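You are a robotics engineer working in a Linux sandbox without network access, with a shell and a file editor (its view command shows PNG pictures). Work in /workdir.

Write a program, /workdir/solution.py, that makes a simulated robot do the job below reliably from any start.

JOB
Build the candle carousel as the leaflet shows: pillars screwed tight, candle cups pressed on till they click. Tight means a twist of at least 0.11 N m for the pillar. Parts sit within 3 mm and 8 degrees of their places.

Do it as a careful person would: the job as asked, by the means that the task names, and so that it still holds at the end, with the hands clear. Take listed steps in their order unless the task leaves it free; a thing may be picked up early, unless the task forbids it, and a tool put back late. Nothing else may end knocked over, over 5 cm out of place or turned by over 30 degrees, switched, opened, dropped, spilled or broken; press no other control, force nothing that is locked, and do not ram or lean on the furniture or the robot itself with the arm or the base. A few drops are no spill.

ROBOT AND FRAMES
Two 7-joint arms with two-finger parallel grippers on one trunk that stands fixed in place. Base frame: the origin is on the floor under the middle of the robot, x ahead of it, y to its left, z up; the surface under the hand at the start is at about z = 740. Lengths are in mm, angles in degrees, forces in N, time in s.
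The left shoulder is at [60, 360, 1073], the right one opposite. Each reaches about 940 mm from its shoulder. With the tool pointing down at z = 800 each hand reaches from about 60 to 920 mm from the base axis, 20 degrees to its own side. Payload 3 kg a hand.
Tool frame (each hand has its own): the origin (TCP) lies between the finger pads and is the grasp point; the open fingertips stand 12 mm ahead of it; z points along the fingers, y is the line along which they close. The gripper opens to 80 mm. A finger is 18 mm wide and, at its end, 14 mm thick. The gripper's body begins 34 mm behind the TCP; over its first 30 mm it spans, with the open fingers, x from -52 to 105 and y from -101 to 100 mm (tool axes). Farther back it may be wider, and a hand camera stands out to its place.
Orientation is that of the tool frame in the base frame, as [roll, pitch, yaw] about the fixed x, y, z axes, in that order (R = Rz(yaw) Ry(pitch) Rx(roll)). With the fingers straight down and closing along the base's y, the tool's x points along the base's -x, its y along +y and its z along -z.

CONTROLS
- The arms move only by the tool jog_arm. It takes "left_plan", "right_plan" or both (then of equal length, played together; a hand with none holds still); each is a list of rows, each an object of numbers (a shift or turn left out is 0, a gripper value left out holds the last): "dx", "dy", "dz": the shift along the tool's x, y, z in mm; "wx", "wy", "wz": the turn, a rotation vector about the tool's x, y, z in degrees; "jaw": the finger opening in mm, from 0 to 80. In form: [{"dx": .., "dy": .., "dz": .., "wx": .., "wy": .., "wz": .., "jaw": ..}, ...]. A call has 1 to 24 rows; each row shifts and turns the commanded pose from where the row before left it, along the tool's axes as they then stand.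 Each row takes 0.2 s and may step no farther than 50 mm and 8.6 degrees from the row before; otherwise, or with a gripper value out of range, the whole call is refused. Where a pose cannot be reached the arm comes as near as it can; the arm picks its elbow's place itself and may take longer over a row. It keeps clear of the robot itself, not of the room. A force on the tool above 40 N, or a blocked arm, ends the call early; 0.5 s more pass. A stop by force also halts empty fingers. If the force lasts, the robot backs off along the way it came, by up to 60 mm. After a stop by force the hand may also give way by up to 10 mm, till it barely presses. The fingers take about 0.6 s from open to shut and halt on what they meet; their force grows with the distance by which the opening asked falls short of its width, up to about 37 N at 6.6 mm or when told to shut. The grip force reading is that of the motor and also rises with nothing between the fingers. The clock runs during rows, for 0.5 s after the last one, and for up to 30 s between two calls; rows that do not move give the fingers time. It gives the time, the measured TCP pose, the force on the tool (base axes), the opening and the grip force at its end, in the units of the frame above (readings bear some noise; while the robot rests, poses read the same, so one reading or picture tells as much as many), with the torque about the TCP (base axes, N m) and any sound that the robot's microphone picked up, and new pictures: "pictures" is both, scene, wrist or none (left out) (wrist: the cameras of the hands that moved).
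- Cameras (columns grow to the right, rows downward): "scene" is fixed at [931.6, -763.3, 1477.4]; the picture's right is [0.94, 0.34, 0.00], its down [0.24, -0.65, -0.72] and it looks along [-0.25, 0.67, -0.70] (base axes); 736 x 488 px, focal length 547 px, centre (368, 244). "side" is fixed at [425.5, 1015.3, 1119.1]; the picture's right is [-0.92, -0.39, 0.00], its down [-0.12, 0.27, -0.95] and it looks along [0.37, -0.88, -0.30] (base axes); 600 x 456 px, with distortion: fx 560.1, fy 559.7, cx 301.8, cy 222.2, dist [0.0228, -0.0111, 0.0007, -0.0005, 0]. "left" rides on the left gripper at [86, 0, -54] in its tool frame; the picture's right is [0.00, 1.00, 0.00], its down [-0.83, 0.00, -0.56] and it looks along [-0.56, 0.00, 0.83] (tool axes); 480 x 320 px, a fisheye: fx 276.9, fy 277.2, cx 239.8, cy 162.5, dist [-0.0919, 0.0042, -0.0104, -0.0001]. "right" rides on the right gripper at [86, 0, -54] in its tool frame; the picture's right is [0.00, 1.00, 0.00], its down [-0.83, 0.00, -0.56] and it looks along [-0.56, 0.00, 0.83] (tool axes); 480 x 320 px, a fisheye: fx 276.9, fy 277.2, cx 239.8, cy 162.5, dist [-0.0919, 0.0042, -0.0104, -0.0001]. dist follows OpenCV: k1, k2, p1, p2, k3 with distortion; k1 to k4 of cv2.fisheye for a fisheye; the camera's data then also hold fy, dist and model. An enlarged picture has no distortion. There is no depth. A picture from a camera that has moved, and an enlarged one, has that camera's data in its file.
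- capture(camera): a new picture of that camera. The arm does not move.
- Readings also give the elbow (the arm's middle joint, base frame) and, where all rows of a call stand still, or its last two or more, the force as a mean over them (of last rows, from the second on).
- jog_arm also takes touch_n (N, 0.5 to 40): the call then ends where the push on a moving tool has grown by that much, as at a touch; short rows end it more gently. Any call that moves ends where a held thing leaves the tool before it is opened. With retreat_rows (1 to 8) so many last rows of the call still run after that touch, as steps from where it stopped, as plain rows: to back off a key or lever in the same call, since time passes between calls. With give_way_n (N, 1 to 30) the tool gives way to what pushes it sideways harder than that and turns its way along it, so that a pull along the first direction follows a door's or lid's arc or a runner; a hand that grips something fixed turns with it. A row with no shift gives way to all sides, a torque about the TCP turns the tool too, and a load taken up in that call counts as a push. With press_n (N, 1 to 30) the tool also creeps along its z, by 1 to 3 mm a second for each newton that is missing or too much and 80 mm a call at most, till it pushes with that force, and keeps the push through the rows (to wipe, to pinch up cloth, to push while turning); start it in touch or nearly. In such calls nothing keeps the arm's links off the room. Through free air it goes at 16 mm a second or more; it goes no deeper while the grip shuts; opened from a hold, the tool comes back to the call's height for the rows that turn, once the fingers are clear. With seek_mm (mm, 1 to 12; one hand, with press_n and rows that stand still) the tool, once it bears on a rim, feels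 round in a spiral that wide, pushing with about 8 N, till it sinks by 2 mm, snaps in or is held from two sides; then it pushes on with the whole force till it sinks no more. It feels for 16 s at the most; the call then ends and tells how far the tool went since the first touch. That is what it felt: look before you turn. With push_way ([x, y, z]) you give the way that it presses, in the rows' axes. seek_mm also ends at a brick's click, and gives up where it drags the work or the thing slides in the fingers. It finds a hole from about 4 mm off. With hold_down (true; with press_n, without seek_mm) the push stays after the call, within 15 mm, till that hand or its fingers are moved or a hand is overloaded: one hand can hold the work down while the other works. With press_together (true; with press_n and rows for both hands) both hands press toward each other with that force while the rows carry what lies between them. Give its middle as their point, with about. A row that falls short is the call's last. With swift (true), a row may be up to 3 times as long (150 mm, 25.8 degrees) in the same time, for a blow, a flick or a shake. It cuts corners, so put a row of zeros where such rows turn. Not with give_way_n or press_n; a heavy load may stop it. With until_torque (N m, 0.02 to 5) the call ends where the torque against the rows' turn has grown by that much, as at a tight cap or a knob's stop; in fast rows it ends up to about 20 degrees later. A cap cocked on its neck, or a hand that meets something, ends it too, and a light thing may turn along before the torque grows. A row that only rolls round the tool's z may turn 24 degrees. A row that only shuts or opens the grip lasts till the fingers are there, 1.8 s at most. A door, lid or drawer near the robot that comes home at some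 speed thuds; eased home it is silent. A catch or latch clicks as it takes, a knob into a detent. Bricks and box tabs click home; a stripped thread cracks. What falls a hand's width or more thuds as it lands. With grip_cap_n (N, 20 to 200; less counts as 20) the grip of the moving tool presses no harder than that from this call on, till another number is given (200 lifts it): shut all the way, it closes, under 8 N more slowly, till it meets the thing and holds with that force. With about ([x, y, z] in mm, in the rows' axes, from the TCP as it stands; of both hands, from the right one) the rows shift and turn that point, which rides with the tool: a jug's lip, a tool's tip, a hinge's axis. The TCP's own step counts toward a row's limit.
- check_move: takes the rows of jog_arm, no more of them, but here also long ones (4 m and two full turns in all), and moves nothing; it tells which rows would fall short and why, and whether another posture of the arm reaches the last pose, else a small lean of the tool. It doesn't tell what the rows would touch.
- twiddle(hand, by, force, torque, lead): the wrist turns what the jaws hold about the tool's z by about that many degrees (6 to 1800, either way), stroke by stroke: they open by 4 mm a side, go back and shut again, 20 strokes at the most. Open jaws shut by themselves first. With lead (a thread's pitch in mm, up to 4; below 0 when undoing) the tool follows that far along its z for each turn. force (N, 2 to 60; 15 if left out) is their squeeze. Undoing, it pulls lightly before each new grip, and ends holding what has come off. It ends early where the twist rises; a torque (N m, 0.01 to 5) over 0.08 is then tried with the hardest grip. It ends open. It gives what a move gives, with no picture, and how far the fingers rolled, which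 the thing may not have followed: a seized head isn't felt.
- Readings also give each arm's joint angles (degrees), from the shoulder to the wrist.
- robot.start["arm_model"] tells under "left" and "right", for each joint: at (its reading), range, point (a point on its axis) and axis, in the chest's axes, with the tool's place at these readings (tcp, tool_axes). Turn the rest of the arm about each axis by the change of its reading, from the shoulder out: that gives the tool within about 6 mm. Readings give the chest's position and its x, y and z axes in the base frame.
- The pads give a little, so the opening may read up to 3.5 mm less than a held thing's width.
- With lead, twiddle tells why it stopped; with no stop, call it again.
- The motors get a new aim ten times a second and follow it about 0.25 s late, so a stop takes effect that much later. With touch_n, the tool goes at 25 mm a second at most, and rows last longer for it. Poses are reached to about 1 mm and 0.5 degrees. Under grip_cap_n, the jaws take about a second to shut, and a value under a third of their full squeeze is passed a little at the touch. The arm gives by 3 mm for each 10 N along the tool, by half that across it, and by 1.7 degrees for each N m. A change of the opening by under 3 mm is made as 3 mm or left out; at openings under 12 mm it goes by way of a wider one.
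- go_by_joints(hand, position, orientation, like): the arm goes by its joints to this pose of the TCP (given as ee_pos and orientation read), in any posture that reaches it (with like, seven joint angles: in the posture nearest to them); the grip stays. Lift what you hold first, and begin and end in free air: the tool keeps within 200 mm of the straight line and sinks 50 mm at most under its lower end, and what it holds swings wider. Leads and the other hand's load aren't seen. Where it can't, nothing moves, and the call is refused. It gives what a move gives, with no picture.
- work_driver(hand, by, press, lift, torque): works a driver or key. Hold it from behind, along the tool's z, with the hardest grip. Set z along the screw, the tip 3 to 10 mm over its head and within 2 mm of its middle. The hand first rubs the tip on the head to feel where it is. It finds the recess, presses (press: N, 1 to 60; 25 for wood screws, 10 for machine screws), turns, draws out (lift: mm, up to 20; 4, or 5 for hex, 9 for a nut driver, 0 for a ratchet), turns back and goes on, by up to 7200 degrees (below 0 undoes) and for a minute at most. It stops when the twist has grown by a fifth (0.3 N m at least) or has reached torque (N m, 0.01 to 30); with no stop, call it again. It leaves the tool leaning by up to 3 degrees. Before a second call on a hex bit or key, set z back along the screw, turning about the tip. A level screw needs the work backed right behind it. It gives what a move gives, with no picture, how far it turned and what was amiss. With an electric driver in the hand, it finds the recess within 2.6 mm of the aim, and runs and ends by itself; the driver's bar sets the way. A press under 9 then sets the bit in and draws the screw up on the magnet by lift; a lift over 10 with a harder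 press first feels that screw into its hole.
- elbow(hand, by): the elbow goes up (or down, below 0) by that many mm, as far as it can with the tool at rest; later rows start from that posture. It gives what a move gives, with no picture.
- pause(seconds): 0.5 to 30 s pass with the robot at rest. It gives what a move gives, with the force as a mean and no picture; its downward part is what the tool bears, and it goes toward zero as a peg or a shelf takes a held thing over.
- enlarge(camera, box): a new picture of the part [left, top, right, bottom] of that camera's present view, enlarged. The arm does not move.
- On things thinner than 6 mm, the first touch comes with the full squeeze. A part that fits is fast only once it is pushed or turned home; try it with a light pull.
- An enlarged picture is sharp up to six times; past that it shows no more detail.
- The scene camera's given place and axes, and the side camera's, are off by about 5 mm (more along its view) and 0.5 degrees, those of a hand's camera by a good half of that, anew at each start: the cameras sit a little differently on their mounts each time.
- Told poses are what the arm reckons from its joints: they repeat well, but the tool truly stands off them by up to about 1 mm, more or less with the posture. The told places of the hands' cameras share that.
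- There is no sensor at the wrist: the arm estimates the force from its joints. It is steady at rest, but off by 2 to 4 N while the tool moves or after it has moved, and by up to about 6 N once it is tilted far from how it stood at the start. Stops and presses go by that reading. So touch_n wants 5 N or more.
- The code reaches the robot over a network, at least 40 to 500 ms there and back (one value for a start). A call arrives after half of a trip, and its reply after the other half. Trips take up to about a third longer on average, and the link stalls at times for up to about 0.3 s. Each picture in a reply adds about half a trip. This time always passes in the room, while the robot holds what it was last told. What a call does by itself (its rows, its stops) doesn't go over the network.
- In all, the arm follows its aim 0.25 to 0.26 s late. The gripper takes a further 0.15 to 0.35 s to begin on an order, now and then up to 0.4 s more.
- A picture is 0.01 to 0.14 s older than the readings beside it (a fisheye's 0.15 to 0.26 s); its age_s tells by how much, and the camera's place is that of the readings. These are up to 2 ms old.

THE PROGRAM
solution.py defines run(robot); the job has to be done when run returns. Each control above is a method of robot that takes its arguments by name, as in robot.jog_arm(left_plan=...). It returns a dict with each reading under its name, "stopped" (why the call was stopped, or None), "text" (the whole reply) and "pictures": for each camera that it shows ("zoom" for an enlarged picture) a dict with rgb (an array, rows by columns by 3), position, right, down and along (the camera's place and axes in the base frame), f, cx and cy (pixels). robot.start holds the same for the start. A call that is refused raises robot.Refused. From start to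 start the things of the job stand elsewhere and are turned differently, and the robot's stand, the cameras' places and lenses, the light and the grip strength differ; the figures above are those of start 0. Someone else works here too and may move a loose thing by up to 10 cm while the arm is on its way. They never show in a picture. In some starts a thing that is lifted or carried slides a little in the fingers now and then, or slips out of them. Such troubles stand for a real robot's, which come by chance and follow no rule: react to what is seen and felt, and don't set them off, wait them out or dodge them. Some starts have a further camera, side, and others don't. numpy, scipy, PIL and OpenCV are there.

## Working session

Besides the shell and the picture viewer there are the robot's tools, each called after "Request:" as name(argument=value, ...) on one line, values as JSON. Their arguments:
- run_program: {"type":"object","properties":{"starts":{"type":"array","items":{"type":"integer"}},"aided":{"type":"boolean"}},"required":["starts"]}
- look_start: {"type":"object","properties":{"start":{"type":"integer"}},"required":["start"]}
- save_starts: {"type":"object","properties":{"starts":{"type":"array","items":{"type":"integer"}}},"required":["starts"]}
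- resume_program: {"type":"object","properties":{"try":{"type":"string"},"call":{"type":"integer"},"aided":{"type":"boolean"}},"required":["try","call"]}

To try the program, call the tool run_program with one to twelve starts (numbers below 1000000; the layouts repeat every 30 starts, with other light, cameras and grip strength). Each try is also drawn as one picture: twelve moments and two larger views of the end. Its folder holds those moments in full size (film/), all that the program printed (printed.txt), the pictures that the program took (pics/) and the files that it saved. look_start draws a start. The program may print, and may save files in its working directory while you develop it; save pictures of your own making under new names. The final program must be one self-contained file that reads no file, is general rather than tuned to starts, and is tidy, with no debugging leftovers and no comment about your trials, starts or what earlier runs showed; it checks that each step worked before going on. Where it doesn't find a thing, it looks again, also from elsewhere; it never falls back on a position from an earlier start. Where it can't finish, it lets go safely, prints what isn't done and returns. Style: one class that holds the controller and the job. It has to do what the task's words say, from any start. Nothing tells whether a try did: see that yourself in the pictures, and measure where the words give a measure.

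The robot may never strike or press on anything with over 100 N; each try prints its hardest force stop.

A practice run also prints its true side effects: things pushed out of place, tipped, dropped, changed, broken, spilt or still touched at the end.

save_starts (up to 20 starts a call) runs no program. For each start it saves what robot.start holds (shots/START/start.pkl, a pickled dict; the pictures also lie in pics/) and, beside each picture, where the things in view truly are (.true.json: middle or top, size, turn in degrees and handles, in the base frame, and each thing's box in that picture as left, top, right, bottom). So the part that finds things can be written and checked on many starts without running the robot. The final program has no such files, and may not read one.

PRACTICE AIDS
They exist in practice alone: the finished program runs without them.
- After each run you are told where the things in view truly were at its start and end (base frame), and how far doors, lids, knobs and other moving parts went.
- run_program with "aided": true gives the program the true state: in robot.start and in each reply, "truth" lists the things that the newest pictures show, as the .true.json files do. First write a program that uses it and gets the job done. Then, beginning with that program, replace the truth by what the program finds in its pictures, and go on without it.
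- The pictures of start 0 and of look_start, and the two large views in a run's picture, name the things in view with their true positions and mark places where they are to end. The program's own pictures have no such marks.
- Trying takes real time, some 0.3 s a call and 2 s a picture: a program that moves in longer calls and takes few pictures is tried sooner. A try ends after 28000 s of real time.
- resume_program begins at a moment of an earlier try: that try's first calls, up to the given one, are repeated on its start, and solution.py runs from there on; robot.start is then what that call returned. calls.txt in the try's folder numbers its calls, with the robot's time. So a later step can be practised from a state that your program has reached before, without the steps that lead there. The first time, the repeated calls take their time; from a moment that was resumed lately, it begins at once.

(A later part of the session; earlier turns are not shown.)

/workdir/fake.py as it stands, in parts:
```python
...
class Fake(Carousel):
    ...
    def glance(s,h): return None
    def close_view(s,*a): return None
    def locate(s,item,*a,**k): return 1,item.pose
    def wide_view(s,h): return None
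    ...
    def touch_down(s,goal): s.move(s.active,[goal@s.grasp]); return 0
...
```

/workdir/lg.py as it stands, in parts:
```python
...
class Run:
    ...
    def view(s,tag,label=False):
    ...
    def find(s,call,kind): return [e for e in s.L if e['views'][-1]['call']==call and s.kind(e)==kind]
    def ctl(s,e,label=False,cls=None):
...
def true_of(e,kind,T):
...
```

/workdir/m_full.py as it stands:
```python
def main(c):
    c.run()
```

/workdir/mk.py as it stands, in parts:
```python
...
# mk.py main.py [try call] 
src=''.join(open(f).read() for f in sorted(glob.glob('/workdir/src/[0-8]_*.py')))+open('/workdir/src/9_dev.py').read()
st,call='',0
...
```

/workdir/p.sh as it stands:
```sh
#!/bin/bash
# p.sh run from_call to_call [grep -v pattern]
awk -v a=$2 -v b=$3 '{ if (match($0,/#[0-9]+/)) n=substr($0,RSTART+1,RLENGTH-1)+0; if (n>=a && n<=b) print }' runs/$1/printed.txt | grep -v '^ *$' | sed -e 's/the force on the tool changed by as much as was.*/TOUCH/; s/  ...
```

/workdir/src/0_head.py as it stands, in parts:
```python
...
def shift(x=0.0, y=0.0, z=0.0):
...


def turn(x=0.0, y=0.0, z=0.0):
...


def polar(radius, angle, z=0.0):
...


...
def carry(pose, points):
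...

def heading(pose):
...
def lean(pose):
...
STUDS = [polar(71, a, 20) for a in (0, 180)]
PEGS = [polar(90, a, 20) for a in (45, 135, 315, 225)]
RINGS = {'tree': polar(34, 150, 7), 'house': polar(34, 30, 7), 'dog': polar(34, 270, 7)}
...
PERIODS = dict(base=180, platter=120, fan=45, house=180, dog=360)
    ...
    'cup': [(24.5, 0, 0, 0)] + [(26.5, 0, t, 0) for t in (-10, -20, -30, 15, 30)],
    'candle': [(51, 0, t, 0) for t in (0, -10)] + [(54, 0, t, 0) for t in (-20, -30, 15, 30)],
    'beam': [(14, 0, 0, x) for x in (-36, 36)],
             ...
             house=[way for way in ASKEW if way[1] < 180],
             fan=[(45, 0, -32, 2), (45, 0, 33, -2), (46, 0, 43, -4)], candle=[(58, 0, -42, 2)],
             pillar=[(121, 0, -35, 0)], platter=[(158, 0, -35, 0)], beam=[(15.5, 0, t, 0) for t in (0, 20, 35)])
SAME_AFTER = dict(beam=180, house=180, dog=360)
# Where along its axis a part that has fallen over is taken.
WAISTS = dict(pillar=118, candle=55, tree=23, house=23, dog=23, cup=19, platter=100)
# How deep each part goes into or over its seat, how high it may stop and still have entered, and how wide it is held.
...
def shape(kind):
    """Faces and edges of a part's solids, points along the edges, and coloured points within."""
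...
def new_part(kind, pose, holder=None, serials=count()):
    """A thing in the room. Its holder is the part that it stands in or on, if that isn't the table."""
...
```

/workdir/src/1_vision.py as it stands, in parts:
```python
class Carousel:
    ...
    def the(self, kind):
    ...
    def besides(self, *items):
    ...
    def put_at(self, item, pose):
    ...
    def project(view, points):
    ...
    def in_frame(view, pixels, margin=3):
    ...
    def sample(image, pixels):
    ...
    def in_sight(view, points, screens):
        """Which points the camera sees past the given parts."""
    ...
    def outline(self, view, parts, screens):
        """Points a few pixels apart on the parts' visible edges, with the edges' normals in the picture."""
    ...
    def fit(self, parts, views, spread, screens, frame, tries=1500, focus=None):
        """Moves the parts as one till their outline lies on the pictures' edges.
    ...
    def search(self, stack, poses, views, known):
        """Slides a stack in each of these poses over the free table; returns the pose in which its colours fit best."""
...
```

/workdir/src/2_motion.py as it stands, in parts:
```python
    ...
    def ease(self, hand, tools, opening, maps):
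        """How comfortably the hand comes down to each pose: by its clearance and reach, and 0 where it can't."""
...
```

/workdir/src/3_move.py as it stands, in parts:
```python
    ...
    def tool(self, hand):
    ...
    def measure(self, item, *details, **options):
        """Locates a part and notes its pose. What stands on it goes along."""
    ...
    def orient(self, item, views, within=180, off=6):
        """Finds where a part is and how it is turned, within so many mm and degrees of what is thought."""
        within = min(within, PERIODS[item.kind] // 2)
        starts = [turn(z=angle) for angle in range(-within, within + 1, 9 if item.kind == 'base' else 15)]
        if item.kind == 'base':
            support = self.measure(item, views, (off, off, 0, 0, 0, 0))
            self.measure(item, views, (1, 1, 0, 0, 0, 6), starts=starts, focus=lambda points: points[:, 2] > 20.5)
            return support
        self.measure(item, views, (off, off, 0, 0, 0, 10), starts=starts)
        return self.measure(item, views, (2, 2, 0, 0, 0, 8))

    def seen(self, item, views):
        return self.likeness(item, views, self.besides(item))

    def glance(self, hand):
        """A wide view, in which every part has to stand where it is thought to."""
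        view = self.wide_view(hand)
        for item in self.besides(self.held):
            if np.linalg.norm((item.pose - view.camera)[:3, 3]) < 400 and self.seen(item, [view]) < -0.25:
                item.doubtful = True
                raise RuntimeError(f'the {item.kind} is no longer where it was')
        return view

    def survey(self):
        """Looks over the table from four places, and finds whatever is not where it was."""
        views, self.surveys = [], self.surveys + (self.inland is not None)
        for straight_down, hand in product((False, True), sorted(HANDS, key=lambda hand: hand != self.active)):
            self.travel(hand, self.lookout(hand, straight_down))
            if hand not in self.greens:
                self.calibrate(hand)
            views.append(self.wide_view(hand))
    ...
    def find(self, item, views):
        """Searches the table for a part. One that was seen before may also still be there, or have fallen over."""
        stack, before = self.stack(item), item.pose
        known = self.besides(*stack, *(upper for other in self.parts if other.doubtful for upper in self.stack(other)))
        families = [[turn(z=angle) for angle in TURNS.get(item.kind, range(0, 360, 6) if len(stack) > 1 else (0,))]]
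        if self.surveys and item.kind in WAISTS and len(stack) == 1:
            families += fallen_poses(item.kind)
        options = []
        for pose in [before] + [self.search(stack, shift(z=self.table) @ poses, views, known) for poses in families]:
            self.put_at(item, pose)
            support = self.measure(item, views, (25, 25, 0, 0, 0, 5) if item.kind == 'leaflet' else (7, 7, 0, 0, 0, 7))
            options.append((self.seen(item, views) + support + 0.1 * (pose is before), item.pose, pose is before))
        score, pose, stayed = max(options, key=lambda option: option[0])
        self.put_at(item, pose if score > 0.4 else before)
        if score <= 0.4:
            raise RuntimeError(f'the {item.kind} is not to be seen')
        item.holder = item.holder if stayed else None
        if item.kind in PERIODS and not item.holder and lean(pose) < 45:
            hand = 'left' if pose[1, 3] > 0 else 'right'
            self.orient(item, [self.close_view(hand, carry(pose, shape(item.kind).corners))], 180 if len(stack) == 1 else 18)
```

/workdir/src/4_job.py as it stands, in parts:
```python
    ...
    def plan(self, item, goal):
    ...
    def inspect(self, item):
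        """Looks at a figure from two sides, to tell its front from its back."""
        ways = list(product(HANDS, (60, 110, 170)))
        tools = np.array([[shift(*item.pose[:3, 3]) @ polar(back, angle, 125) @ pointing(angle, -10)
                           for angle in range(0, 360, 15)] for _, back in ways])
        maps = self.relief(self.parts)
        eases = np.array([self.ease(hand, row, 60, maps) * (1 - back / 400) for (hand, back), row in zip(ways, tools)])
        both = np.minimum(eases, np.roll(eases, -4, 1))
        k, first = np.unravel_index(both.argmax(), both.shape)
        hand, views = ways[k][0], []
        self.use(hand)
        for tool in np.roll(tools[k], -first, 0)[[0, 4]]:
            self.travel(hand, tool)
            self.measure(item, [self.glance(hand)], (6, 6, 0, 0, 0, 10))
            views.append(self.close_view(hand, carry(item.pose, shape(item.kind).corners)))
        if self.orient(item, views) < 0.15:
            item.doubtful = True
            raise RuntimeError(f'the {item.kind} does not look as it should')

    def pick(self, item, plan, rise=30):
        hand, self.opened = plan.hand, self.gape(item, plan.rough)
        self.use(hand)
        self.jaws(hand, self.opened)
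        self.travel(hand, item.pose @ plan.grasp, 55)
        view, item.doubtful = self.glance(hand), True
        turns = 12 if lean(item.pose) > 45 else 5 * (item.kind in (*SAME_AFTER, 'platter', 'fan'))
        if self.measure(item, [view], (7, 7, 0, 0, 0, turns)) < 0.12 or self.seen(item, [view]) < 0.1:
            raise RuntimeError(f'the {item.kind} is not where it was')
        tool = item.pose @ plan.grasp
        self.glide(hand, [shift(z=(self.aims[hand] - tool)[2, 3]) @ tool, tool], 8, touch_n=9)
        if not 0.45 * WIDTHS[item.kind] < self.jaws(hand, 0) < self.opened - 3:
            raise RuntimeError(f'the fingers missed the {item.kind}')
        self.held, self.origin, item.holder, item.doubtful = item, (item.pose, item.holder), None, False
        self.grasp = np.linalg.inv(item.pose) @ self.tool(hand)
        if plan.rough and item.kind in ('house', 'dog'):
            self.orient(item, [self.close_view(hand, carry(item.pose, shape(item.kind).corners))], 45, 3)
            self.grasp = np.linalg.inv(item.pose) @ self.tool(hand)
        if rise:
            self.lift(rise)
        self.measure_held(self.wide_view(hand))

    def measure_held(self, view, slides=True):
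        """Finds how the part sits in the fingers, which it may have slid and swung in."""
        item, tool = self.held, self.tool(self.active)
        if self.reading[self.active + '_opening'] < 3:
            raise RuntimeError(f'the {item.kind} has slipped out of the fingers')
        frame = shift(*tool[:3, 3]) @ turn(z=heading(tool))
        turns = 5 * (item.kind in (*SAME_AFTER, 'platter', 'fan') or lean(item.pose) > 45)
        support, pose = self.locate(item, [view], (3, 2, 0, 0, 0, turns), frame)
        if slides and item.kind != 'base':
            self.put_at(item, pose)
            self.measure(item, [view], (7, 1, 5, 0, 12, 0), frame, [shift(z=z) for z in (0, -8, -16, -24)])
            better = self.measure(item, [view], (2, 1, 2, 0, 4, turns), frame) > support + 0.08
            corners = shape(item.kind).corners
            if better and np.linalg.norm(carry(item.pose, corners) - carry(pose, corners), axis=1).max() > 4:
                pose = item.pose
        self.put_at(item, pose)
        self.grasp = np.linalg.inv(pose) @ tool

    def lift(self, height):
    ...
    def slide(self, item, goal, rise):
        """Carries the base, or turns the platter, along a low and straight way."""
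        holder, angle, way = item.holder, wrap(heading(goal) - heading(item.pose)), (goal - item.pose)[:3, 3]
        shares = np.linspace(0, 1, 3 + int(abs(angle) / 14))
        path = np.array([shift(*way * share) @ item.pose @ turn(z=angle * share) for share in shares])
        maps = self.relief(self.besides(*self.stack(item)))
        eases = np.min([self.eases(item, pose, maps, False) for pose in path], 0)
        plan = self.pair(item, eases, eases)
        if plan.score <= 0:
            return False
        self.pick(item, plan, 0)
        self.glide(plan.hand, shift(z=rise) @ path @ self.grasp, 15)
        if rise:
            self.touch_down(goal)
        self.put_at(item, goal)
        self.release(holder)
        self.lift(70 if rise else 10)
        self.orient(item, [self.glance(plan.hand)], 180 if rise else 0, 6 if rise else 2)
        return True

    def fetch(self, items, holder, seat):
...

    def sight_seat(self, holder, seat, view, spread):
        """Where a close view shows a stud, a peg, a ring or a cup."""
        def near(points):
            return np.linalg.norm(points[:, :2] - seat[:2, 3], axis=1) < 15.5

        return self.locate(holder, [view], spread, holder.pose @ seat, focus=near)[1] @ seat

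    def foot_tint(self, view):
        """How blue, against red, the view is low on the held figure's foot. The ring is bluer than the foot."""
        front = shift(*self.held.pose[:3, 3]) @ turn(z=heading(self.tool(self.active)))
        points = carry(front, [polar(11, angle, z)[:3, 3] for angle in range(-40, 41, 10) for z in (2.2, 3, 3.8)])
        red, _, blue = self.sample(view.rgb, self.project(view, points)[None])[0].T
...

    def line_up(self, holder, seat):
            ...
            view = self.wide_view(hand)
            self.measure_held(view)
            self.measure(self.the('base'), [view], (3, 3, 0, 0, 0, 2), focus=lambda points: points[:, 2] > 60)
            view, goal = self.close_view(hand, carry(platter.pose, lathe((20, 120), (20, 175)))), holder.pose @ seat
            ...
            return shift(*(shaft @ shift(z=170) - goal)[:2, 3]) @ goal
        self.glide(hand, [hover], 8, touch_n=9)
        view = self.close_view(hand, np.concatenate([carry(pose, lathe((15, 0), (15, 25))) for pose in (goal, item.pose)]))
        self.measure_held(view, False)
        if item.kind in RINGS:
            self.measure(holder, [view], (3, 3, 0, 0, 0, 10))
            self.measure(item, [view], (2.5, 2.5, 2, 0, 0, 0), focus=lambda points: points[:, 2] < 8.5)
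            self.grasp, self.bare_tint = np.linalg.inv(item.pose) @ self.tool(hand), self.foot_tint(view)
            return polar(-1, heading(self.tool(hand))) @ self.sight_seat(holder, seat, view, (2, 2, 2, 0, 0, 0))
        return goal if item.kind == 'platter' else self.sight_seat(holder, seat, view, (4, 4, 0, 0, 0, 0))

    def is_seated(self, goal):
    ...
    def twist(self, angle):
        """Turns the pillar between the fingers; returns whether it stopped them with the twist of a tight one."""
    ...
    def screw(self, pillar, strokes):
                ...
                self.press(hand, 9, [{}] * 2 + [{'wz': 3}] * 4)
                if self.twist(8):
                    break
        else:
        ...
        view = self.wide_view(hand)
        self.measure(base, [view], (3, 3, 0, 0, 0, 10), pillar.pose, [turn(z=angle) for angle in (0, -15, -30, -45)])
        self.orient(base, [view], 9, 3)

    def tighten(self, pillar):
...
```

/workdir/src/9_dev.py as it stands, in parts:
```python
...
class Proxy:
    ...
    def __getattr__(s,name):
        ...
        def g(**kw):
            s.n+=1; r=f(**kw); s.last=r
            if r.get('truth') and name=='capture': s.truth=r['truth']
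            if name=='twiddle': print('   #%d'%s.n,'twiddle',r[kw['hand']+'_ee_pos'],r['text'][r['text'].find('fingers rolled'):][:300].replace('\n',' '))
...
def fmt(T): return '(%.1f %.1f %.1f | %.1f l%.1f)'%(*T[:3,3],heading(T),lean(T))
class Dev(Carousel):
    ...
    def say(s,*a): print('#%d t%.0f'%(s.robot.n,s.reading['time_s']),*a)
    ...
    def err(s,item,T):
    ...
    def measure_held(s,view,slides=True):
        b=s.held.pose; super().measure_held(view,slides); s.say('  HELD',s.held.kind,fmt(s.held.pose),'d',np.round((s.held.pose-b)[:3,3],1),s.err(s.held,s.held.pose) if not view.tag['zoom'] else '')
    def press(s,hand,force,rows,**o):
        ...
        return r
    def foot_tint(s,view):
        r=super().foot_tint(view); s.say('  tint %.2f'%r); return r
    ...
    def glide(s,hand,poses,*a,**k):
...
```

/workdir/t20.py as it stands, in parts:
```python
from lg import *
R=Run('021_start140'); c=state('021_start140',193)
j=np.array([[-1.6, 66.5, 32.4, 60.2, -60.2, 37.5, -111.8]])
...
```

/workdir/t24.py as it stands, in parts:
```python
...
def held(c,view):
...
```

```bash
cd /workdir && python3 - <<'E'
def sub(p,*pairs):
    s=open(p).read()
    for a,b in zip(pairs[::2],pairs[1::2]):
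        assert s.count(a)==1,(p,a,s.count(a)); s=s.replace(a,b)
    open(p,'w').write(s)
open('sub.py','w').write('''def sub(p,*pairs):
    p='/workdir/src/'+p; s=open(p).read()
    for a,b in zip(pairs[::2],pairs[1::2]):
        assert s.count(a)==1,(p,a,s.count(a)); s=s.replace(a,b)
    open(p,'w').write(s)
''')
sub('src/0_head.py',
"'candle': [(51, 0, t, 0) for t in (0, -10)] + [(54, 0, t, 0) for t in (-20, -30, 15, 30)],",
"'candle': [(55, 0, t, 0) for t in (0, -10)] + [(58, 0, t, 0) for t in (-20, -30, 15, 30)],",
"candle=[(58, 0, -42, 2)]","candle=[(62, 0, -42, 2)]",
"candle=55,","candle=58,")
sub('src/3_move.py',
'''        within = min(within, PERIODS[item.kind] // 2)
        starts = [turn(z=angle) for angle in range(-within, within + 1, 9 if item.kind == 'base' else 15)]
        if item.kind == 'base':
            support = self.measure(item, views, (off, off, 0, 0, 0, 0))
            self.measure(item, views, (1, 1, 0, 0, 0, 6), starts=starts, focus=lambda points: points[:, 2] > 20.5)
            return support
        self.measure(item, views, (off, off, 0, 0, 0, 10), starts=starts)
        return self.measure(item, views, (2, 2, 0, 0, 0, 8))
''','''        within = min(within, PERIODS[item.kind] // 2)
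        if item.kind == 'base':
            support = self.measure(item, views, (off, off, 0, 0, 0, 0))
            self.put_at(item, self.spot_studs(item, views[0], within))
            return support
        self.measure(item, views, (off, off, 0, 0, 0, 10), starts=[turn(z=angle) for angle in range(-within, within + 1, 15)])
        return self.measure(item, views, (2, 2, 0, 0, 0, 8))

    def spot_studs(self, base, view, within):
        """The turn of the base that lays its studs and pegs on the spots that stand out most from the wood."""
        poses = [base.pose @ turn(z=angle) for angle in np.arange(-within, within, 0.5)]
        spots = np.array([carry(pose, [seat[:3, 3] + (0, 0, 4) for seat in STUDS + PEGS]) for pose in poses])
        scale = view.focal / np.linalg.norm((view.camera - base.pose)[:3, 3])
        wood = np.log(cv2.medianBlur(np.uint8(view.rgb), 2 * int(9 * scale) + 1) + np.float32(8))
        odd = np.linalg.norm(cv2.GaussianBlur(np.log(view.rgb + 8), (0, 0), 0.7) - wood, axis=2)
        pixels = self.project(view, spots)
        odd = np.sqrt(self.sample(cv2.GaussianBlur(odd, (0, 0), 1.5 * scale), pixels))
        seen = self.in_frame(view, pixels)
        seen &= self.in_sight(view, spots.reshape(-1, 3), self.besides(base) + view.screens).reshape(seen.shape)
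        return poses[np.argmax((odd - np.median(odd[seen])) * seen @ (1.5, 1.5, 1, 1, 1, 1))]

    def measure_spin(self, view):
        """Finds how the platter is turned on its pin."""
        platter = self.the('platter')
        support, pose = self.locate(platter, [view], (2, 2, 0, 0, 0, 10))
        self.put_at(platter, platter.pose @ turn(z=heading(pose) - heading(platter.pose)))
        return support
''',
'''        self.put_at(item, pose if score > 0.4 else before)
        if score <= 0.4:
''','''        self.put_at(item, before if score <= 0.4 or stayed and item.holder else pose)
        if score <= 0.4:
''')
sub('src/4_job.py',
'''        """Looks at a figure from two sides, to tell its front from its back."""''',
'''        """Looks at a figure from two sides, to tell which way it faces."""''',
'''        if rise:
            self.lift(rise)
        self.measure_held(self.wide_view(hand))

    def measure_held(self, view, slides=True):
        """Finds how the part sits in the fingers, which it may have slid and swung in."""
''','''        if rise:
            self.lift(rise)
        self.measure_held(self.held_view(), rise > 0)

    def held_view(self):
        """A view of the held part, and of where it would hang if it had slid."""
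        form, pose = shape(self.held.kind), self.held.pose
        if form.radius > 80:
            return self.wide_view(self.active)
        return self.close_view(self.active, np.concatenate([carry(shift(z=z) @ pose, form.corners) for z in (0, -24)]))

    def measure_held(self, view, slides=True):
        """Finds how the part sits in the fingers, which it may have slid and swung in. Flat sides lie square in them."""
''',
"turns = 5 * (item.kind in (*SAME_AFTER, 'platter', 'fan') or lean(item.pose) > 45)\n        support, pose",
"turns = 5 * (item.kind in ('platter', 'fan') or lean(item.pose) > 45)\n        support, pose",
'''        self.measure_held(self.wide_view(hand))
        self.touch_down(pose)''','''        self.measure_held(self.held_view())
        self.touch_down(pose)''',
'''                self.measure_held(self.wide_view(hand))
                attitude''','''                self.measure_held(self.held_view())
                attitude''',
'''        self.glide(plan.hand, shift(z=rise) @ path @ self.grasp, 15)
''','''        self.glide(plan.hand, shift(*(item.pose - path[0])[:2, 3], rise) @ path @ self.grasp, 15)
''',
'''        self.orient(item, [self.glance(plan.hand)], 180 if rise else 0, 6 if rise else 2)
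        return True
''','''        view = self.glance(plan.hand)
        self.measure(self.the('base'), [view], (6, 6, 0, 0, 0, 0))
        if (self.measure_spin(view) if holder else self.orient(item, [view], 180, 2)) < 0.15:
            item.doubtful = True
            raise RuntimeError(f'the {item.kind} is not where it was put')
        return True
''',
'''    def sight_seat(self, holder, seat, view, spread):
        """Where a close view shows a stud, a peg, a ring or a cup."""
        def near(points):
            return np.linalg.norm(points[:, :2] - seat[:2, 3], axis=1) < 15.5

        return self.locate(holder, [view], spread, holder.pose @ seat, focus=near)[1] @ seat
''','''    def sight_seat(self, holder, seat, view):
        """Where a close view shows a stud, a peg or a cup."""
        def near(points):
            return np.linalg.norm(points[:, :2] - seat[:2, 3], axis=1) < 15.5

        return self.locate(holder, [view], (4, 4, 0, 0, 0, 0), holder.pose @ seat, focus=near)[1] @ seat

    def sight_ring(self, goal, view):
        """Measures the held figure's foot and the ring below it in one view; returns where the ring is."""
        item, facing = self.held, shift(z=4) @ turn(z=heading(self.tool(self.active)))
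        foot, ring = new_part(item.kind, item.pose), new_part('ring', goal)
        for spread in ((5, 3, 4, 5, 5, 0), (1.5, 1, 1.5, 3, 3, 0)):
            self.fit([foot], [view], spread, [], shift(*foot.pose[:3, 3]) @ facing, 4000, lambda points: points[:, 2] < 8.5)
        for spread in ((4, 4, 3, 0, 0, 0), (1.5, 1, 1.5, 0, 0, 0)):
            self.fit([ring], [view], spread, [foot], shift(*ring.pose[:3, 3]) @ facing, 3000)
        self.put_at(item, shift(*(foot.pose - item.pose)[:3, 3]) @ item.pose)
        self.grasp, self.bare_tint = np.linalg.inv(item.pose) @ self.tool(self.active), self.foot_tint(view)
        return ring.pose
''',
"for z in (2.2, 3, 3.8)]","for z in (1.2, 1.8, 2.4)]",
'''        self.glide(hand, [hover], 8, touch_n=9)
''','''        self.glide(hand, [polar(-8 * (item.kind == 'pillar'), heading(hover)) @ hover], 8, touch_n=9)
''',
'''            self.measure(holder, [view], (3, 3, 0, 0, 0, 10))
            self.measure(item, [view], (2.5, 2.5, 2, 0, 0, 0), focus=lambda points: points[:, 2] < 8.5)
            self.grasp, self.bare_tint = np.linalg.inv(item.pose) @ self.tool(hand), self.foot_tint(view)
            return polar(-1, heading(self.tool(hand))) @ self.sight_seat(holder, seat, view, (2, 2, 2, 0, 0, 0))
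        return goal if item.kind == 'platter' else self.sight_seat(holder, seat, view, (4, 4, 0, 0, 0, 0))
''','''            return self.sight_ring(goal, view)
        return goal if item.kind == 'platter' else self.sight_seat(holder, seat, view)
''',
'''            self.measure_held(view)
            if not self.ease(hand''','''            if item.kind in RINGS:
                self.measure_spin(view)
            self.measure_held(self.held_view())
            if not self.ease(hand''',
"if self.twist(8):","if self.twist(30):",
'''        self.measure(base, [view], (3, 3, 0, 0, 0, 10), pillar.pose, [turn(z=angle) for angle in (0, -15, -30, -45)])
        self.orient(base, [view], 9, 3)
''','''        self.measure(base, [view], (3, 3, 0, 0, 0, 10), pillar.pose, [turn(z=angle) for angle in (0, -15, -30, -45)])
        self.measure(base, [view], (2, 2, 0, 0, 0, 3))
''')
sub('src/9_dev.py',
"    def foot_tint(s,view):","""    def sight_ring(s,goal,view):
        b=s.held.pose; r=super().sight_ring(goal,view); F=turn(z=heading(s.tool(s.active)))[:3,:3]
        s.say('  RING moved',np.round((r-goal)[:3,3]@F,1),'foot moved',np.round((s.held.pose-b)[:3,3]@F,1))
        try:
            im=(255*(view.rgb/255.)**.7).astype(np.uint8); P,n=s.outline(view,[s.held,new_part('ring',r)],[])
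            for u,w in s.project(view,P): im[int(round(w)),int(round(u))]=(0,255,255)
            cv2.imwrite('ov_%04d_ring.jpg'%view.tag['call'],im[...,::-1],[1,90])
        except Exception as x: pass
        return r
    def spot_studs(s,base,view,within):
        T=super().spot_studs(base,view,within); s.say('  STUDS',fmt(T),s.err(base,T)); return T
    def foot_tint(s,view):""",
"if r.get('truth') and name=='capture': s.truth=r['truth']","if r.get('truth') and name in('capture','enlarge'): s.truth=r['truth']",
",s.err(s.held,s.held.pose) if not view.tag['zoom'] else '')",",s.err(s.held,s.held.pose))")
E
grep -n "def search_edges" -A3 src/1_vision.py | head; python3 mk.py m_full.py && python3 -c "import solution" && (timeout 500 python3 fake.py 0 1 > f0.txt 2>&1 & timeout 500 python3 fake.py 2 3 > f1.txt 2>&1; wait); tail -n 5 f0.txt f1.txt
```

```text
144:    def search_edges(self, traces, tries):
145-        """The step, in units of the spread, that lays the outlines best on the pictures' edges."""
146-        random = np.random.default_rng(0)
147-        sweep = max(np.sqrt((follow ** 2).sum((1, 2)).mean()) for *_, follow in traces)
==> f0.txt <==
  File "<string>", line 1287, in draw_base_near
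  File "<string>", line 1139, in slide
  File "<string>", line 798, in orient
  File "<string>", line 807, in spot_studs
AttributeError: 'NoneType' object has no attribute 'focal'

==> f1.txt <==
  File "<string>", line 1287, in draw_base_near
  File "<string>", line 1139, in slide
  File "<string>", line 798, in orient
  File "<string>", line 807, in spot_studs
AttributeError: 'NoneType' object has no attribute 'focal'
```

```bash
cd /workdir && cat fake.py
```

```text
from dev import *
import dev,sys,traceback
from lay import truth
class Fake(Carousel):
    def __init__(s,k):
        st=pickle.load(open(f'/workdir/shots/{k}/start.pkl','rb')); super().__init__(SimpleNamespace(start=st)); s.out=[]; s.k=k
        T=[tpart(t) for t in truth(k)]; c=np.array([p.pose[:2,3] for p in T if p.kind=='candle']).mean(0); p_=np.array([p.pose[:2,3] for p in T if p.kind=='pillar']).mean(0)
        a=np.degrees(np.arctan2(*(p_-c)[::-1])); rack=part('rack',shift(*c,740)@turn(z=a)@shift(49))
        for p in T:
            if p.kind in('candle','pillar'): p.holder=rack
        b=[p for p in T if p.kind=='base'][0].pose
        s.parts=[part('leaflet',shift(min(b[0,3]+205,1000),b[1,3]-20,740)),rack]+T
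        s.inland=np.zeros((EXTENT[1]//2,EXTENT[0]//2),np.uint8); s.inland[47:,40:-40]=1; s.inland=cv2.distanceTransform(s.inland,cv2.DIST_L2,5)*3
        s.site=b; sp=list(s.free_spots(part('cup',shift(600,-500,740)),['right'])); s.parts.append(part('cup',sp[0])); s.site=None
    def survey(s): pass
    def jog(s,hand,rows,**o):
        T=s.aims[hand]; s.reading[hand+'_ee_pos']=T[:3,3]; s.reading[hand+'_orientation']=Rotation.from_matrix(T[:3,:3]).as_euler('xyz',degrees=True)
        j,sp=s.postures(hand,T[None]); s.reading[hand+'_joint angles']=j[0]
        if sp[0]<-3: s.out.append('!reach%s%d'%(np.round(T[:3,3]),sp[0]))
        if s.held and hand==s.active: s.put_at(s.held,T@np.linalg.inv(s.grasp))
    def move(s,hand,poses,*a,**k):
        if len(poses)>5:
            sp=s.postures(hand,np.array(poses))[1]
            if sp.min()<-8: s.out.append('!path%d@%s'%(sp.min(),np.round(poses[sp.argmin()][:3,3])))
        return super().move(hand,poses,*a,**k)
    def jaws(s,hand,w,**o): s.reading[hand+'_opening']=w or s.w; return w or s.w
    def glance(s,h): return None
    def close_view(s,*a): return None
    def locate(s,item,*a,**k): return 1,item.pose
    def wide_view(s,h): return None
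    def seen(s,*a): return 1
    def touch_down(s,goal): s.move(s.active,[goal@s.grasp]); return 0
    def screw(s,p,n): p.fast=True
    def foot_tint(s,v): return 0
    def is_seated(s,g): return True
    def press(s,*a,**k): pass
    def pick(s,item,plan,rise=30):
        s.w=WIDTHS[item.kind]-1; t=item.pose@plan.grasp; s.out.append('%s:%s%.0f/%.0f'%(item.kind[:3],plan.hand[0],np.degrees(np.arcsin(t[2,0])),plan.score)); super().pick(item,plan,rise)
    def set_down(s,p,a): s.out[-1]+='*'; super().set_down(p,a)
if __name__=='__main__':
  for k in map(int,sys.argv[1:]):
    t0=time.time(); f=Fake(k)
    try: f.work()
    except RuntimeError as e: f.out.append('FAIL '+str(e))
    print(k,'site',np.round(f.site[:2,3]),round(heading(f.site)),' '.join(o for o in f.out if '*' in o or '!' in o or 'FAIL' in o or float(o.split('/')[1])<11),round(time.time()-t0),flush=True)
```

```bash
cd /workdir && sed -i 's/^    def foot_tint(s,v): return 0/    def foot_tint(s,v): return 0\n    def spot_studs(s,b,*a): return b.pose\n    def sight_ring(s,g,v): return g/' fake.py && (timeout 500 python3 fake.py 0 1 > f0.txt 2>&1 & timeout 500 python3 fake.py 2 3 > f1.txt 2>&1; wait); tail -n 5 f0.txt f1.txt; python3 - <<'E'
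from lg import *
R=Run('021_start140'); e=[e for e in R.find(38,'base') if e['focus']][0]; c,b,V=R.ctl(e); print(fmt(c.spot_studs(b,V[0],90)),true_of(e,'base',b.pose)['yaw'])
R=Run('021_start131'); e=R.find(212,'tree')[0]; c,b,V=R.ctl(e); g=c.the('platter').pose@RINGS['tree']; print(fmt(c.sight_ring(g,V[0])),fmt(g),c.bare_tint)
E
```

```text
==> f0.txt <==
0 site [660. -30.] 10 hou:r-15/18* dog:r0/19* 49
1 site [672. -90.] 10 dog:r0/19* can:r0/19* 48

==> f1.txt <==
2 site [648.  30.] 10 hou:r0/19* dog:r0/16* 51
3 site [672.  40.] 10 hou:r30/15* 47
(659.4 -29.9 740.0 | 13.0 l0.0) -167.0
(660.9 1.0 770.3 | 123.0 l0.0) (660.7 1.3 771.0 | 123.0 l0.0) -0.73709846
```

Request:
run_program(starts=[152,154,156,158], aided=true)

```text
start 152: the program ran to its end; ended at 1281 s after 591 calls; force stops 0; side effects: none; picture: runs/022_start152/film.png
truly, at the start (base frame, mm): carousel base middle [760.0, 82.0, 761.0], turned 179.0 degrees; carousel platter middle [628.0, 297.0, 825.0], turned -57.0 degrees; dog figure middle [820.0, -154.0, 763.0], turned -148.0 degrees; doghouse figure middle [633.0, -151.0, 762.0], turned 141.0 degrees; fir tree figure middle [606.0, -273.0, 766.0], turned -24.0 degrees; crossbeam middle [658.0, 494.0, 746.0], turned -53.0 degrees; fan wheel middle [845.0, 345.0, 765.0], turned -169.0 degrees; red candle middle [758.0, -84.0, 786.0], turned -92.0 degrees; red candle middle [756.0, -126.0, 786.0], turned -92.0 degrees; red candle middle [754.0, -168.0, 786.0], turned -92.0 degrees; red candle middle [753.0, -210.0, 786.0], turned -92.0 degrees; pillar middle [751.0, -258.0, 819.0], turned -2.0 degrees; pillar middle [749.0, -308.0, 819.0], turned -2.0 degrees; candle cup middle [671.0, -207.0, 754.0], turned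 168.0 degrees; candle cup middle [649.0, -398.0, 754.0], turned 14.0 degrees; candle cup middle [672.0, -309.0, 754.0], turned -112.0 degrees
truly, at the end (base frame, mm): carousel base middle [652.0, 18.0, 761.0], turned -166.0 degrees; carousel platter middle [652.0, 18.0, 849.0], turned 14.0 degrees; dog figure middle [663.0, -15.0, 793.0], turned 12.0 degrees; doghouse figure middle [676.0, 42.0, 792.0], turned -166.0 degrees; fir tree figure middle [620.0, 27.0, 796.0], turned -41.0 degrees; crossbeam middle [651.0, 17.0, 891.0], turned 14.0 degrees; fan wheel middle [653.0, 18.0, 943.0], turned 163.0 degrees; red candle middle [577.0, 64.0, 810.0], turned 149.0 degrees; red candle middle [698.0, 92.0, 810.0], turned -92.0 degrees; red candle middle [607.0, -57.0, 810.0], turned -76.0 degrees; red candle middle [727.0, -28.0, 810.0], turned -16.0 degrees; pillar middle [720.0, 34.0, 832.0], turned 20.0 degrees; pillar middle [584.0, 1.0, 832.0], turned 32.0 degrees; candle cup middle [698.0, 92.0, 774.0], turned 105.0 degrees; candle cup middle [727.0, -28.0, 774.0], turned 56.0 degrees; candle cup middle [577.0, 63.0, 774.0], turned 129.0 degrees

start 154: the program ran to its end; ended at 1625 s after 658 calls; force stops 1, the hardest at 40 N; side effects: none; picture: runs/022_start154/film.png
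truly, at the start (base frame, mm): carousel base middle [731.0, -112.0, 761.0], turned -99.0 degrees; carousel platter middle [739.0, 101.0, 825.0], turned -104.0 degrees; dog figure middle [587.0, -285.0, 763.0], turned -75.0 degrees; doghouse figure middle [669.0, -287.0, 762.0], turned 150.0 degrees; fir tree figure middle [674.0, -544.0, 766.0], turned 154.0 degrees; crossbeam middle [648.0, 268.0, 746.0], turned 113.0 degrees; fan wheel middle [799.0, 290.0, 765.0], turned -85.0 degrees; red candle middle [777.0, -327.0, 786.0], turned -89.0 degrees; red candle middle [778.0, -369.0, 786.0], turned -89.0 degrees; red candle middle [779.0, -411.0, 786.0], turned -89.0 degrees; red candle middle [780.0, -453.0, 786.0], turned -89.0 degrees; pillar middle [781.0, -501.0, 819.0], turned 1.0 degrees; pillar middle [782.0, -551.0, 819.0], turned 1.0 degrees; candle cup middle [891.0, -410.0, 754.0], turned 25.0 degrees; candle cup middle [603.0, -596.0, 754.0], turned 127.0 degrees; candle cup middle [700.0, -376.0, 754.0], turned 156.0 degrees
truly, at the end (base frame, mm): carousel base middle [656.0, -76.0, 761.0], turned 177.0 degrees; carousel platter middle [656.0, -77.0, 849.0], turned 57.0 degrees; dog figure middle [655.0, -42.0, 793.0], turned 179.0 degrees; doghouse figure middle [626.0, -92.0, 792.0], turned 175.0 degrees; fir tree figure middle [684.0, -95.0, 796.0], turned -120.0 degrees; crossbeam middle [657.0, -77.0, 891.0], turned 178.0 degrees; fan wheel middle [656.0, -77.0, 943.0], turned -108.0 degrees; red candle middle [721.0, -17.0, 810.0], turned 178.0 degrees; red candle middle [597.0, -11.0, 810.0], turned 148.0 degrees; red candle middle [592.0, -136.0, 810.0], turned -93.0 degrees; red candle middle [716.0, -141.0, 810.0], turned -2.0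 degrees; pillar middle [726.0, -79.0, 832.0], turned 5.0 degrees; pillar middle [586.0, -73.0, 832.0], turned 44.0 degrees; candle cup middle [592.0, -135.0, 774.0], turned 91.0 degrees; candle cup middle [715.0, -141.0, 774.0], turned 125.0 degrees; candle cup middle [721.0, -17.0, 774.0], turned -19.0 degrees

start 156: the program ran to its end; ended at 1450 s after 617 calls; force stops 0; side effects: none; picture: runs/022_start156/film.png
truly, at the start (base frame, mm): carousel base middle [776.0, -111.0, 761.0], turned 86.0 degrees; carousel platter middle [622.0, 143.0, 825.0], turned -13.0 degrees; dog figure middle [890.0, -276.0, 763.0], turned -140.0 degrees; doghouse figure middle [651.0, -541.0, 762.0], turned -76.0 degrees; fir tree figure middle [906.0, -495.0, 766.0], turned -20.0 degrees; crossbeam middle [633.0, 329.0, 746.0], turned 97.0 degrees; fan wheel middle [888.0, 304.0, 765.0], turned -127.0 degrees; red candle middle [783.0, -272.0, 786.0], turned -88.0 degrees; red candle middle [785.0, -314.0, 786.0], turned -88.0 degrees; red candle middle [786.0, -356.0, 786.0], turned -88.0 degrees; red candle middle [788.0, -398.0, 786.0], turned -88.0 degrees; pillar middle [790.0, -446.0, 819.0], turned 2.0 degrees; pillar middle [791.0, -496.0, 819.0], turned 2.0 degrees; candle cup middle [665.0, -472.0, 754.0], turned -103.0 degrees; candle cup middle [658.0, -299.0, 754.0], turned 113.0 degrees; candle cup middle [675.0, -417.0, 754.0], turned -134.0 degrees
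truly, at the end (base frame, mm): carousel base middle [654.0, -112.0, 761.0], turned -39.0 degrees; carousel platter middle [654.0, -112.0, 849.0], turned -38.0 degrees; dog figure middle [635.0, -140.0, 793.0], turned -36.0 degrees; doghouse figure middle [687.0, -117.0, 792.0], turned -38.0 degrees; fir tree figure middle [642.0, -81.0, 796.0], turned -102.0 degrees; crossbeam middle [655.0, -113.0, 891.0], turned -38.0 degrees; fan wheel middle [654.0, -112.0, 943.0], turned -172.0 degrees; red candle middle [742.0, -103.0, 810.0], turned 52.0 degrees; red candle middle [645.0, -25.0, 810.0], turned 172.0 degrees; red candle middle [664.0, -200.0, 810.0], turned -69.0 degrees; red candle middle [567.0, -122.0, 810.0], turned -114.0 degrees; pillar middle [708.0, -156.0, 832.0], turned -32.0 degrees; pillar middle [599.0, -68.0, 832.0], turned -9.0 degrees; candle cup middle [663.0, -200.0, 774.0], turned -87.0 degrees; candle cup middle [741.0, -103.0, 774.0], turned 178.0 degrees; candle cup middle [645.0, -25.0, 774.0], turned 0.0 degrees

start 158: the program ran to its end; ended at 1436 s after 555 calls; force stops 0; side effects: none; picture: runs/022_start158/film.png
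truly, at the start (base frame, mm): carousel base middle [774.0, 17.0, 761.0], turned -97.0 degrees; carousel platter middle [852.0, 212.0, 825.0], turned -2.0 degrees; dog figure middle [891.0, -254.0, 763.0], turned 67.0 degrees; doghouse figure middle [619.0, -128.0, 762.0], turned -47.0 degrees; fir tree figure middle [612.0, -316.0, 766.0], turned -167.0 degrees; crossbeam middle [626.0, 481.0, 746.0], turned -107.0 degrees; fan wheel middle [789.0, 382.0, 765.0], turned 0.0 degrees; red candle middle [802.0, -160.0, 786.0], turned -92.0 degrees; red candle middle [800.0, -201.0, 786.0], turned -92.0 degrees; red candle middle [799.0, -243.0, 786.0], turned -92.0 degrees; red candle middle [797.0, -285.0, 786.0], turned -92.0 degrees; pillar middle [796.0, -333.0, 819.0], turned -2.0 degrees; pillar middle [794.0, -383.0, 819.0], turned -2.0 degrees; candle cup middle [643.0, -183.0, 754.0], turned 75.0 degrees; candle cup middle [799.0, -467.0, 754.0], turned 139.0 degrees; candle cup middle [699.0, -165.0, 754.0], turned 45.0 degrees
truly, at the end (base frame, mm): carousel base middle [678.0, -19.0, 761.0], turned -176.0 degrees; carousel platter middle [678.0, -19.0, 849.0], turned 6.0 degrees; dog figure middle [684.0, -53.0, 793.0], turned 6.0 degrees; doghouse figure middle [705.0, 2.0, 792.0], turned 7.0 degrees; fir tree figure middle [647.0, -5.0, 796.0], turned -145.0 degrees; crossbeam middle [678.0, -19.0, 891.0], turned 4.0 degrees; fan wheel middle [678.0, -19.0, 943.0], turned -26.0 degrees; red candle middle [736.0, 47.0, 810.0], turned -131.0 degrees; red candle middle [620.0, -85.0, 810.0], turned -86.0 degrees; red candle middle [613.0, 39.0, 810.0], turned 155.0 degrees; red candle middle [745.0, -77.0, 810.0], turned -26.0 degrees; pillar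 middle [748.0, -14.0, 832.0], turned 11.0 degrees; pillar middle [609.0, -24.0, 832.0], turned 19.0 degrees; candle cup middle [736.0, 47.0, 774.0], turned -13.0 degrees; candle cup middle [744.0, -77.0, 774.0], turned -176.0 degrees; candle cup middle [612.0, 39.0, 774.0], turned 35.0 degrees
```

```bash
cd /workdir && cat > sm.sh <<'E'
#!/bin/bash
# sm.sh runs... : compact summary
for r in "$@"; do python3 - $r <<'P'
import sys,re
r=sys.argv[1]; out=[]; 
for l in open(f'/workdir/runs/{r}/printed.txt'):
    m=re.search(r'#(\d+) t(\d+) ===== (\w+)',l)
    if m and m[3] not in('mishap',): out.append(' %s@%s'%(m[3][:4],m[1]))
    elif 'PICK' in l: w=l.split(); out.append(' [%s %s%s]'%(w[3][:3],w[4][0],w[10]))
    elif ' touch ' in l and 'off' in l and 'touch_n' not in l: out.append(' t%s'%l.split()[3])
    elif 'tint' in l: out.append('(%s)'%l.split()[-1][1:])
    elif 'twiddle' in l: out.append(' w%s%s'%(re.search(r'rolled: (-?\d+)',l)[1],'!' if 'twist' in l else ''))
    elif 'snap' in l or 'click' in l: out.append('*')
    elif '!!!!!' in l: out.append('\n   !!'+l.strip()[:150]+'\n   ')
    elif 'HELD' in l:
        m=re.search(r'l([\d.]+)\) d \[(.*?)\]',l); d=[float(x) for x in m[2].split()]
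        if abs(d[2])>2.5 or float(m[1])>3 and max(map(abs,d))>2.5: out.append(' SLID(%s l%s dz%.0f)'%(l.split()[0],m[1],d[2]))
    elif l.startswith(('Not done','The carousel')): out.append('\n   '+l.strip())
print(r,''.join(out))
P
done
E
chmod +x sm.sh; ./sm.sh 022_start{152,154,156,158}
```

```text
022_start152  work@0 base@21 [bas l0] t-0.1 pill@36 [pil r0] t2.9 w110! w1! pill@79 [pil r0] t3.4 w110! w2! plat@117 [pla l0] t-0.2 tree@139 [pla r0] [tre l-36](1.00) t-0.4(0.48) hous@179 [pla l-0] [hou r0] t0.2 [hou r-36](0.81) t0.6(0.26) dog@241 [pla r0] [dog r0] t-0.1 [dog r-30](0.83) t0.8(0.26) cup@295 [cup l-20] t7.2 t1.2* cup@331 [cup r-10] t0.9* cup@357 [cup r-10] t0.8* cup@379 [cup r-30] t7.2 t7.2 t7.2 t7.1 t7.1 t0.9* cand@446 [can r0] t0.3 cand@467 [can r-20] t0.8 cand@487 [can r0] t0.3 cand@508 [can r0] t0.2 beam@528 [bea l0] t-0.1 fan@556 [fan l0] t-0.0 work@577
   The carousel is built. end@591
022_start154  work@0 base@21 [bas r0] t0.3 pill@36 [pil r0] t2.7 w110! w0! pill@75 [pil r0] t3.3 w110! w2! plat@113 [pla l0] t0.1 tree@136 [pla l0] [tre r-30](0.76) t4.0(0.23) hous@173 [pla r0] [hou r0] t-0.3 [hou r-36](0.79) t0.1(0.23) dog@230 [pla l-0] [dog l-36](1.00) t4.2(0.92)(1.01) t4.4(0.92)(1.00) t-0.3(0.39) cup@297 [cup r-10] t6.3 t0.1 t4.6 SLID(#347 l7.5 dz-0) t3.7 t3.5 SLID(#371 l6.4 dz4)
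   !!#371 t922 !!!!! the cup sits badly in the fingers
    t0.4 work@379 cup@390 [cup r-10] t1.7* cup@414 [cup r-10] t1.3* cup@438 [cup r-10] t11.6 SLID(#458 l3.1 dz-3) t8.2 t2.7* cup@477 [cup r30] t0.9* cand@501 [can r-10] t0.0 cand@522 [can r0] t0.0 cand@544 [can r0] t1.1 cand@565 [can r0] t0.0 beam@586 [bea l0] SLID(#608 l4.8 dz4) t0.7 fan@621 [fan l0] t0.1 work@642
   The carousel is built. end@658
022_start156  work@0 base@22 [bas r0] t0.1 pill@38 [pil r0] t3.1 w110! w1! pill@76 [pil r0] t3.3 w110! w30 w2! w0! plat@120 [pla r0] t0.2 tree@140 [pla r0] [tre r-30](0.70) t0.6(0.23) hous@176 [pla r-0] [hou r-36](0.87) t1.1(0.31) dog@219 [pla l0] [dog r20] t-1.1 [dog r-30](0.78) t4.3(0.19) cup@281 [cup r-10] t6.9 t1.3* cup@313 [cup r-20] t7.4 t6.6 t7.3 t6.9 t7.3 t1.1* cup@383 [cup r-10] SLID(#394 l5.4 dz-3) t4.2 t3.5 SLID(#418 l11.8 dz4) t6.8 t4.9* cup@439 [cup r0] t5.4* cand@460 [can r0] t0.6 cand@481 [can r-10] t12.8 t2.4 cand@511 [can r0] t0.1 cand@532 [can r0] t-0.1 beam@552 [bea l0] t0.2 fan@577 [fan l-20] t-0.0 work@601
   The carousel is built. end@617
022_start158  work@0 base@21 [bas l-10] t0.1 pill@37 [pil r0] t3.1 w110! w2! pill@78 [pil r0] t3.1 w110! w2! plat@116 [pla l-10] t0.1 tree@138 [tre l-30](0.87) t3.2(0.30) hous@161 [pla r0] [hou r0] t-2.6 [hou r-36](0.72) t-0.3(0.17) dog@217 [pla r-0] [dog r15] t-0.5 [dog r-30](0.75) t3.5(0.18) cup@271 [cup l-10] t4.6* cup@297 [cup r-10] t1.6* cup@322 [cup r-20] t11.6 SLID(#344 l1.4 dz-4) t1.5* cup@355 [can r0] t-0.0 [cup r30] t5.4* cand@393 [can r0] t0.1 cand@414 [can r0] t-0.1 cand@435 [can r0] t0.1 cand@456 [can l-20] t14.3 t-0.2 beam@487 [bea l0] t0.1 fan@519 [fan l0] t-0.2 work@540
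   The carousel is built. end@555
```

View /workdir/runs/022_start156/film.png

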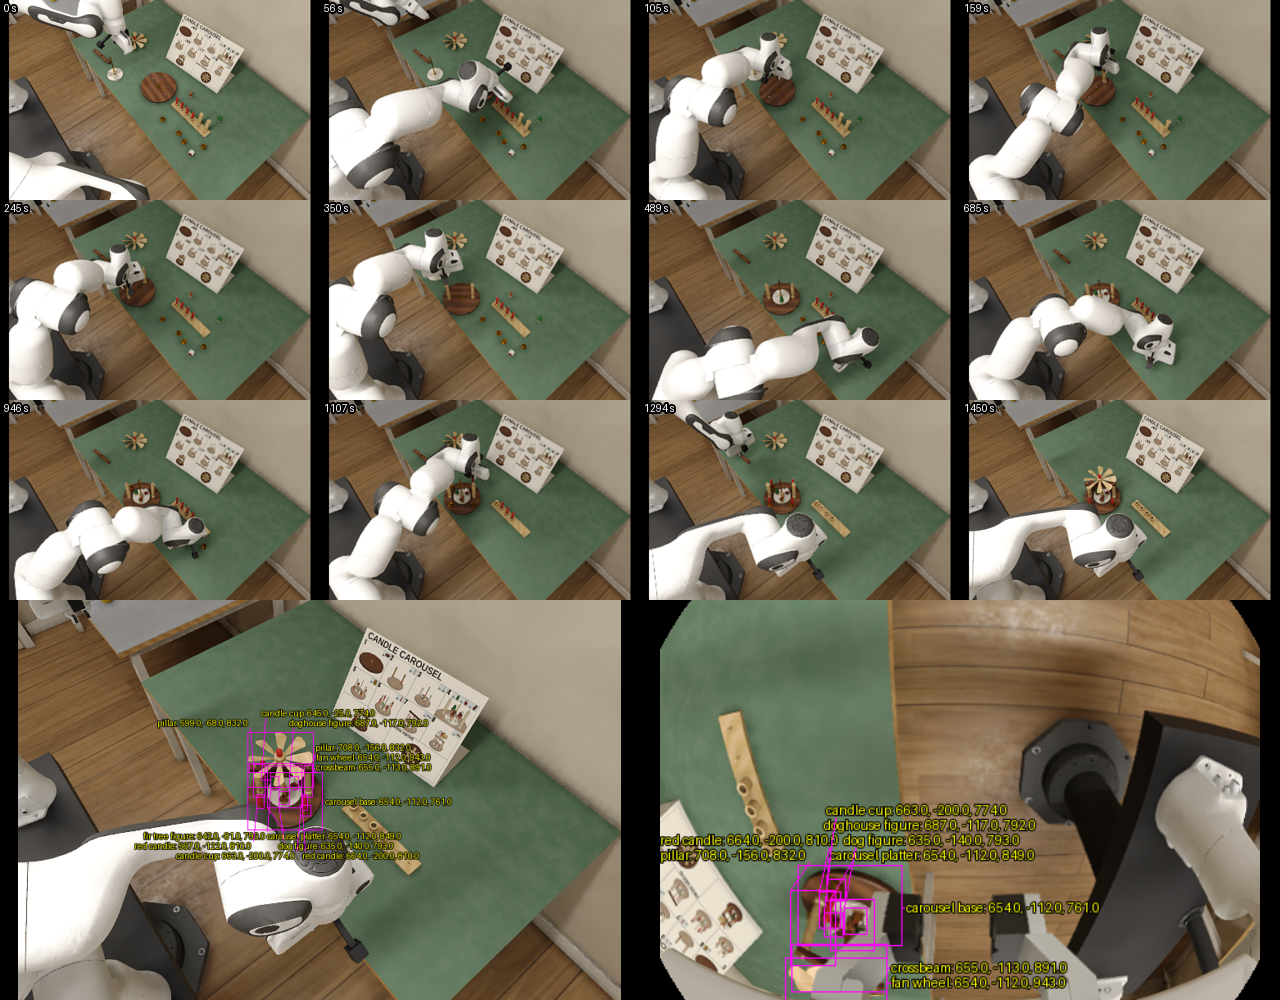

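```bash
cd /workdir && ls runs/022_start154 | grep -v ^ov_; ls runs/022_start154/film; W=200 ./p.sh 022_start156 92 121 | grep -v "glide calls"
```

```text
calls.txt
film
film.png
log.pkl
pics
printed.txt
solution.py
00_0s.png
01_57s.png
02_117s.png
03_176s.png
04_265s.png
05_378s.png
06_585s.png
07_813s.png
08_1002s.png
09_1175s.png
10_1449s.png
11_1625s.png
 #92 right {'press_n': 6} [590.2, -69.3, 880.4] F [-1.2, -0.3, 6.2] Mz -0.12 w 18.8
#92 t244 PROUD pillar 6 [ 3.3 -0.5 0.2]
 #104 twiddle [589.4, -67.9, 878.4] fingers rolled: 110.0 strokes: 3 stopped: the twist at the wrist rose to the torque asked for
 #109 right {'press_n': 9} [590.7, -67.3, 881.1] F [-0.5, 0.1, 8.0] Mz -0.07 w 18.4
 #110 twiddle [590.6, -67.5, 881.1] fingers rolled: 30.0 strokes: 2
 #111 twiddle [590.7, -67.5, 881.0] fingers rolled: 2.0 strokes: 2 stopped: the twist at the wrist rose to the torque asked for
 #116 right {'press_n': 9} [590.6, -66.9, 880.9] F [-0.4, 1.1, 8.4] Mz 0.14 w 18.2
 #117 twiddle [590.5, -67.4, 880.9] fingers rolled: 0.0 strokes: 2 stopped: the twist at the wrist rose to the torque asked for
#120 t347 fit base W q0.38 (644.8 -110.7 740.0 | -37.4 l0.0) d [-14.4 -60.3 0. ] err -0.2 2.3 0.5 yaw 0.6
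#120 t347 fit base W q0.39 (644.8 -110.6 740.0 | -37.5 l0.0) d [-0. 0.1 0. ] err -0.2 2.4 0.5 yaw 0.5
#120 t347 ===== platter cpu 45
#120 t347 PICK platter right score 19.4 az -87 tilt 0 (621.9 143.1 740.0 | -12.4 l0.0)
```

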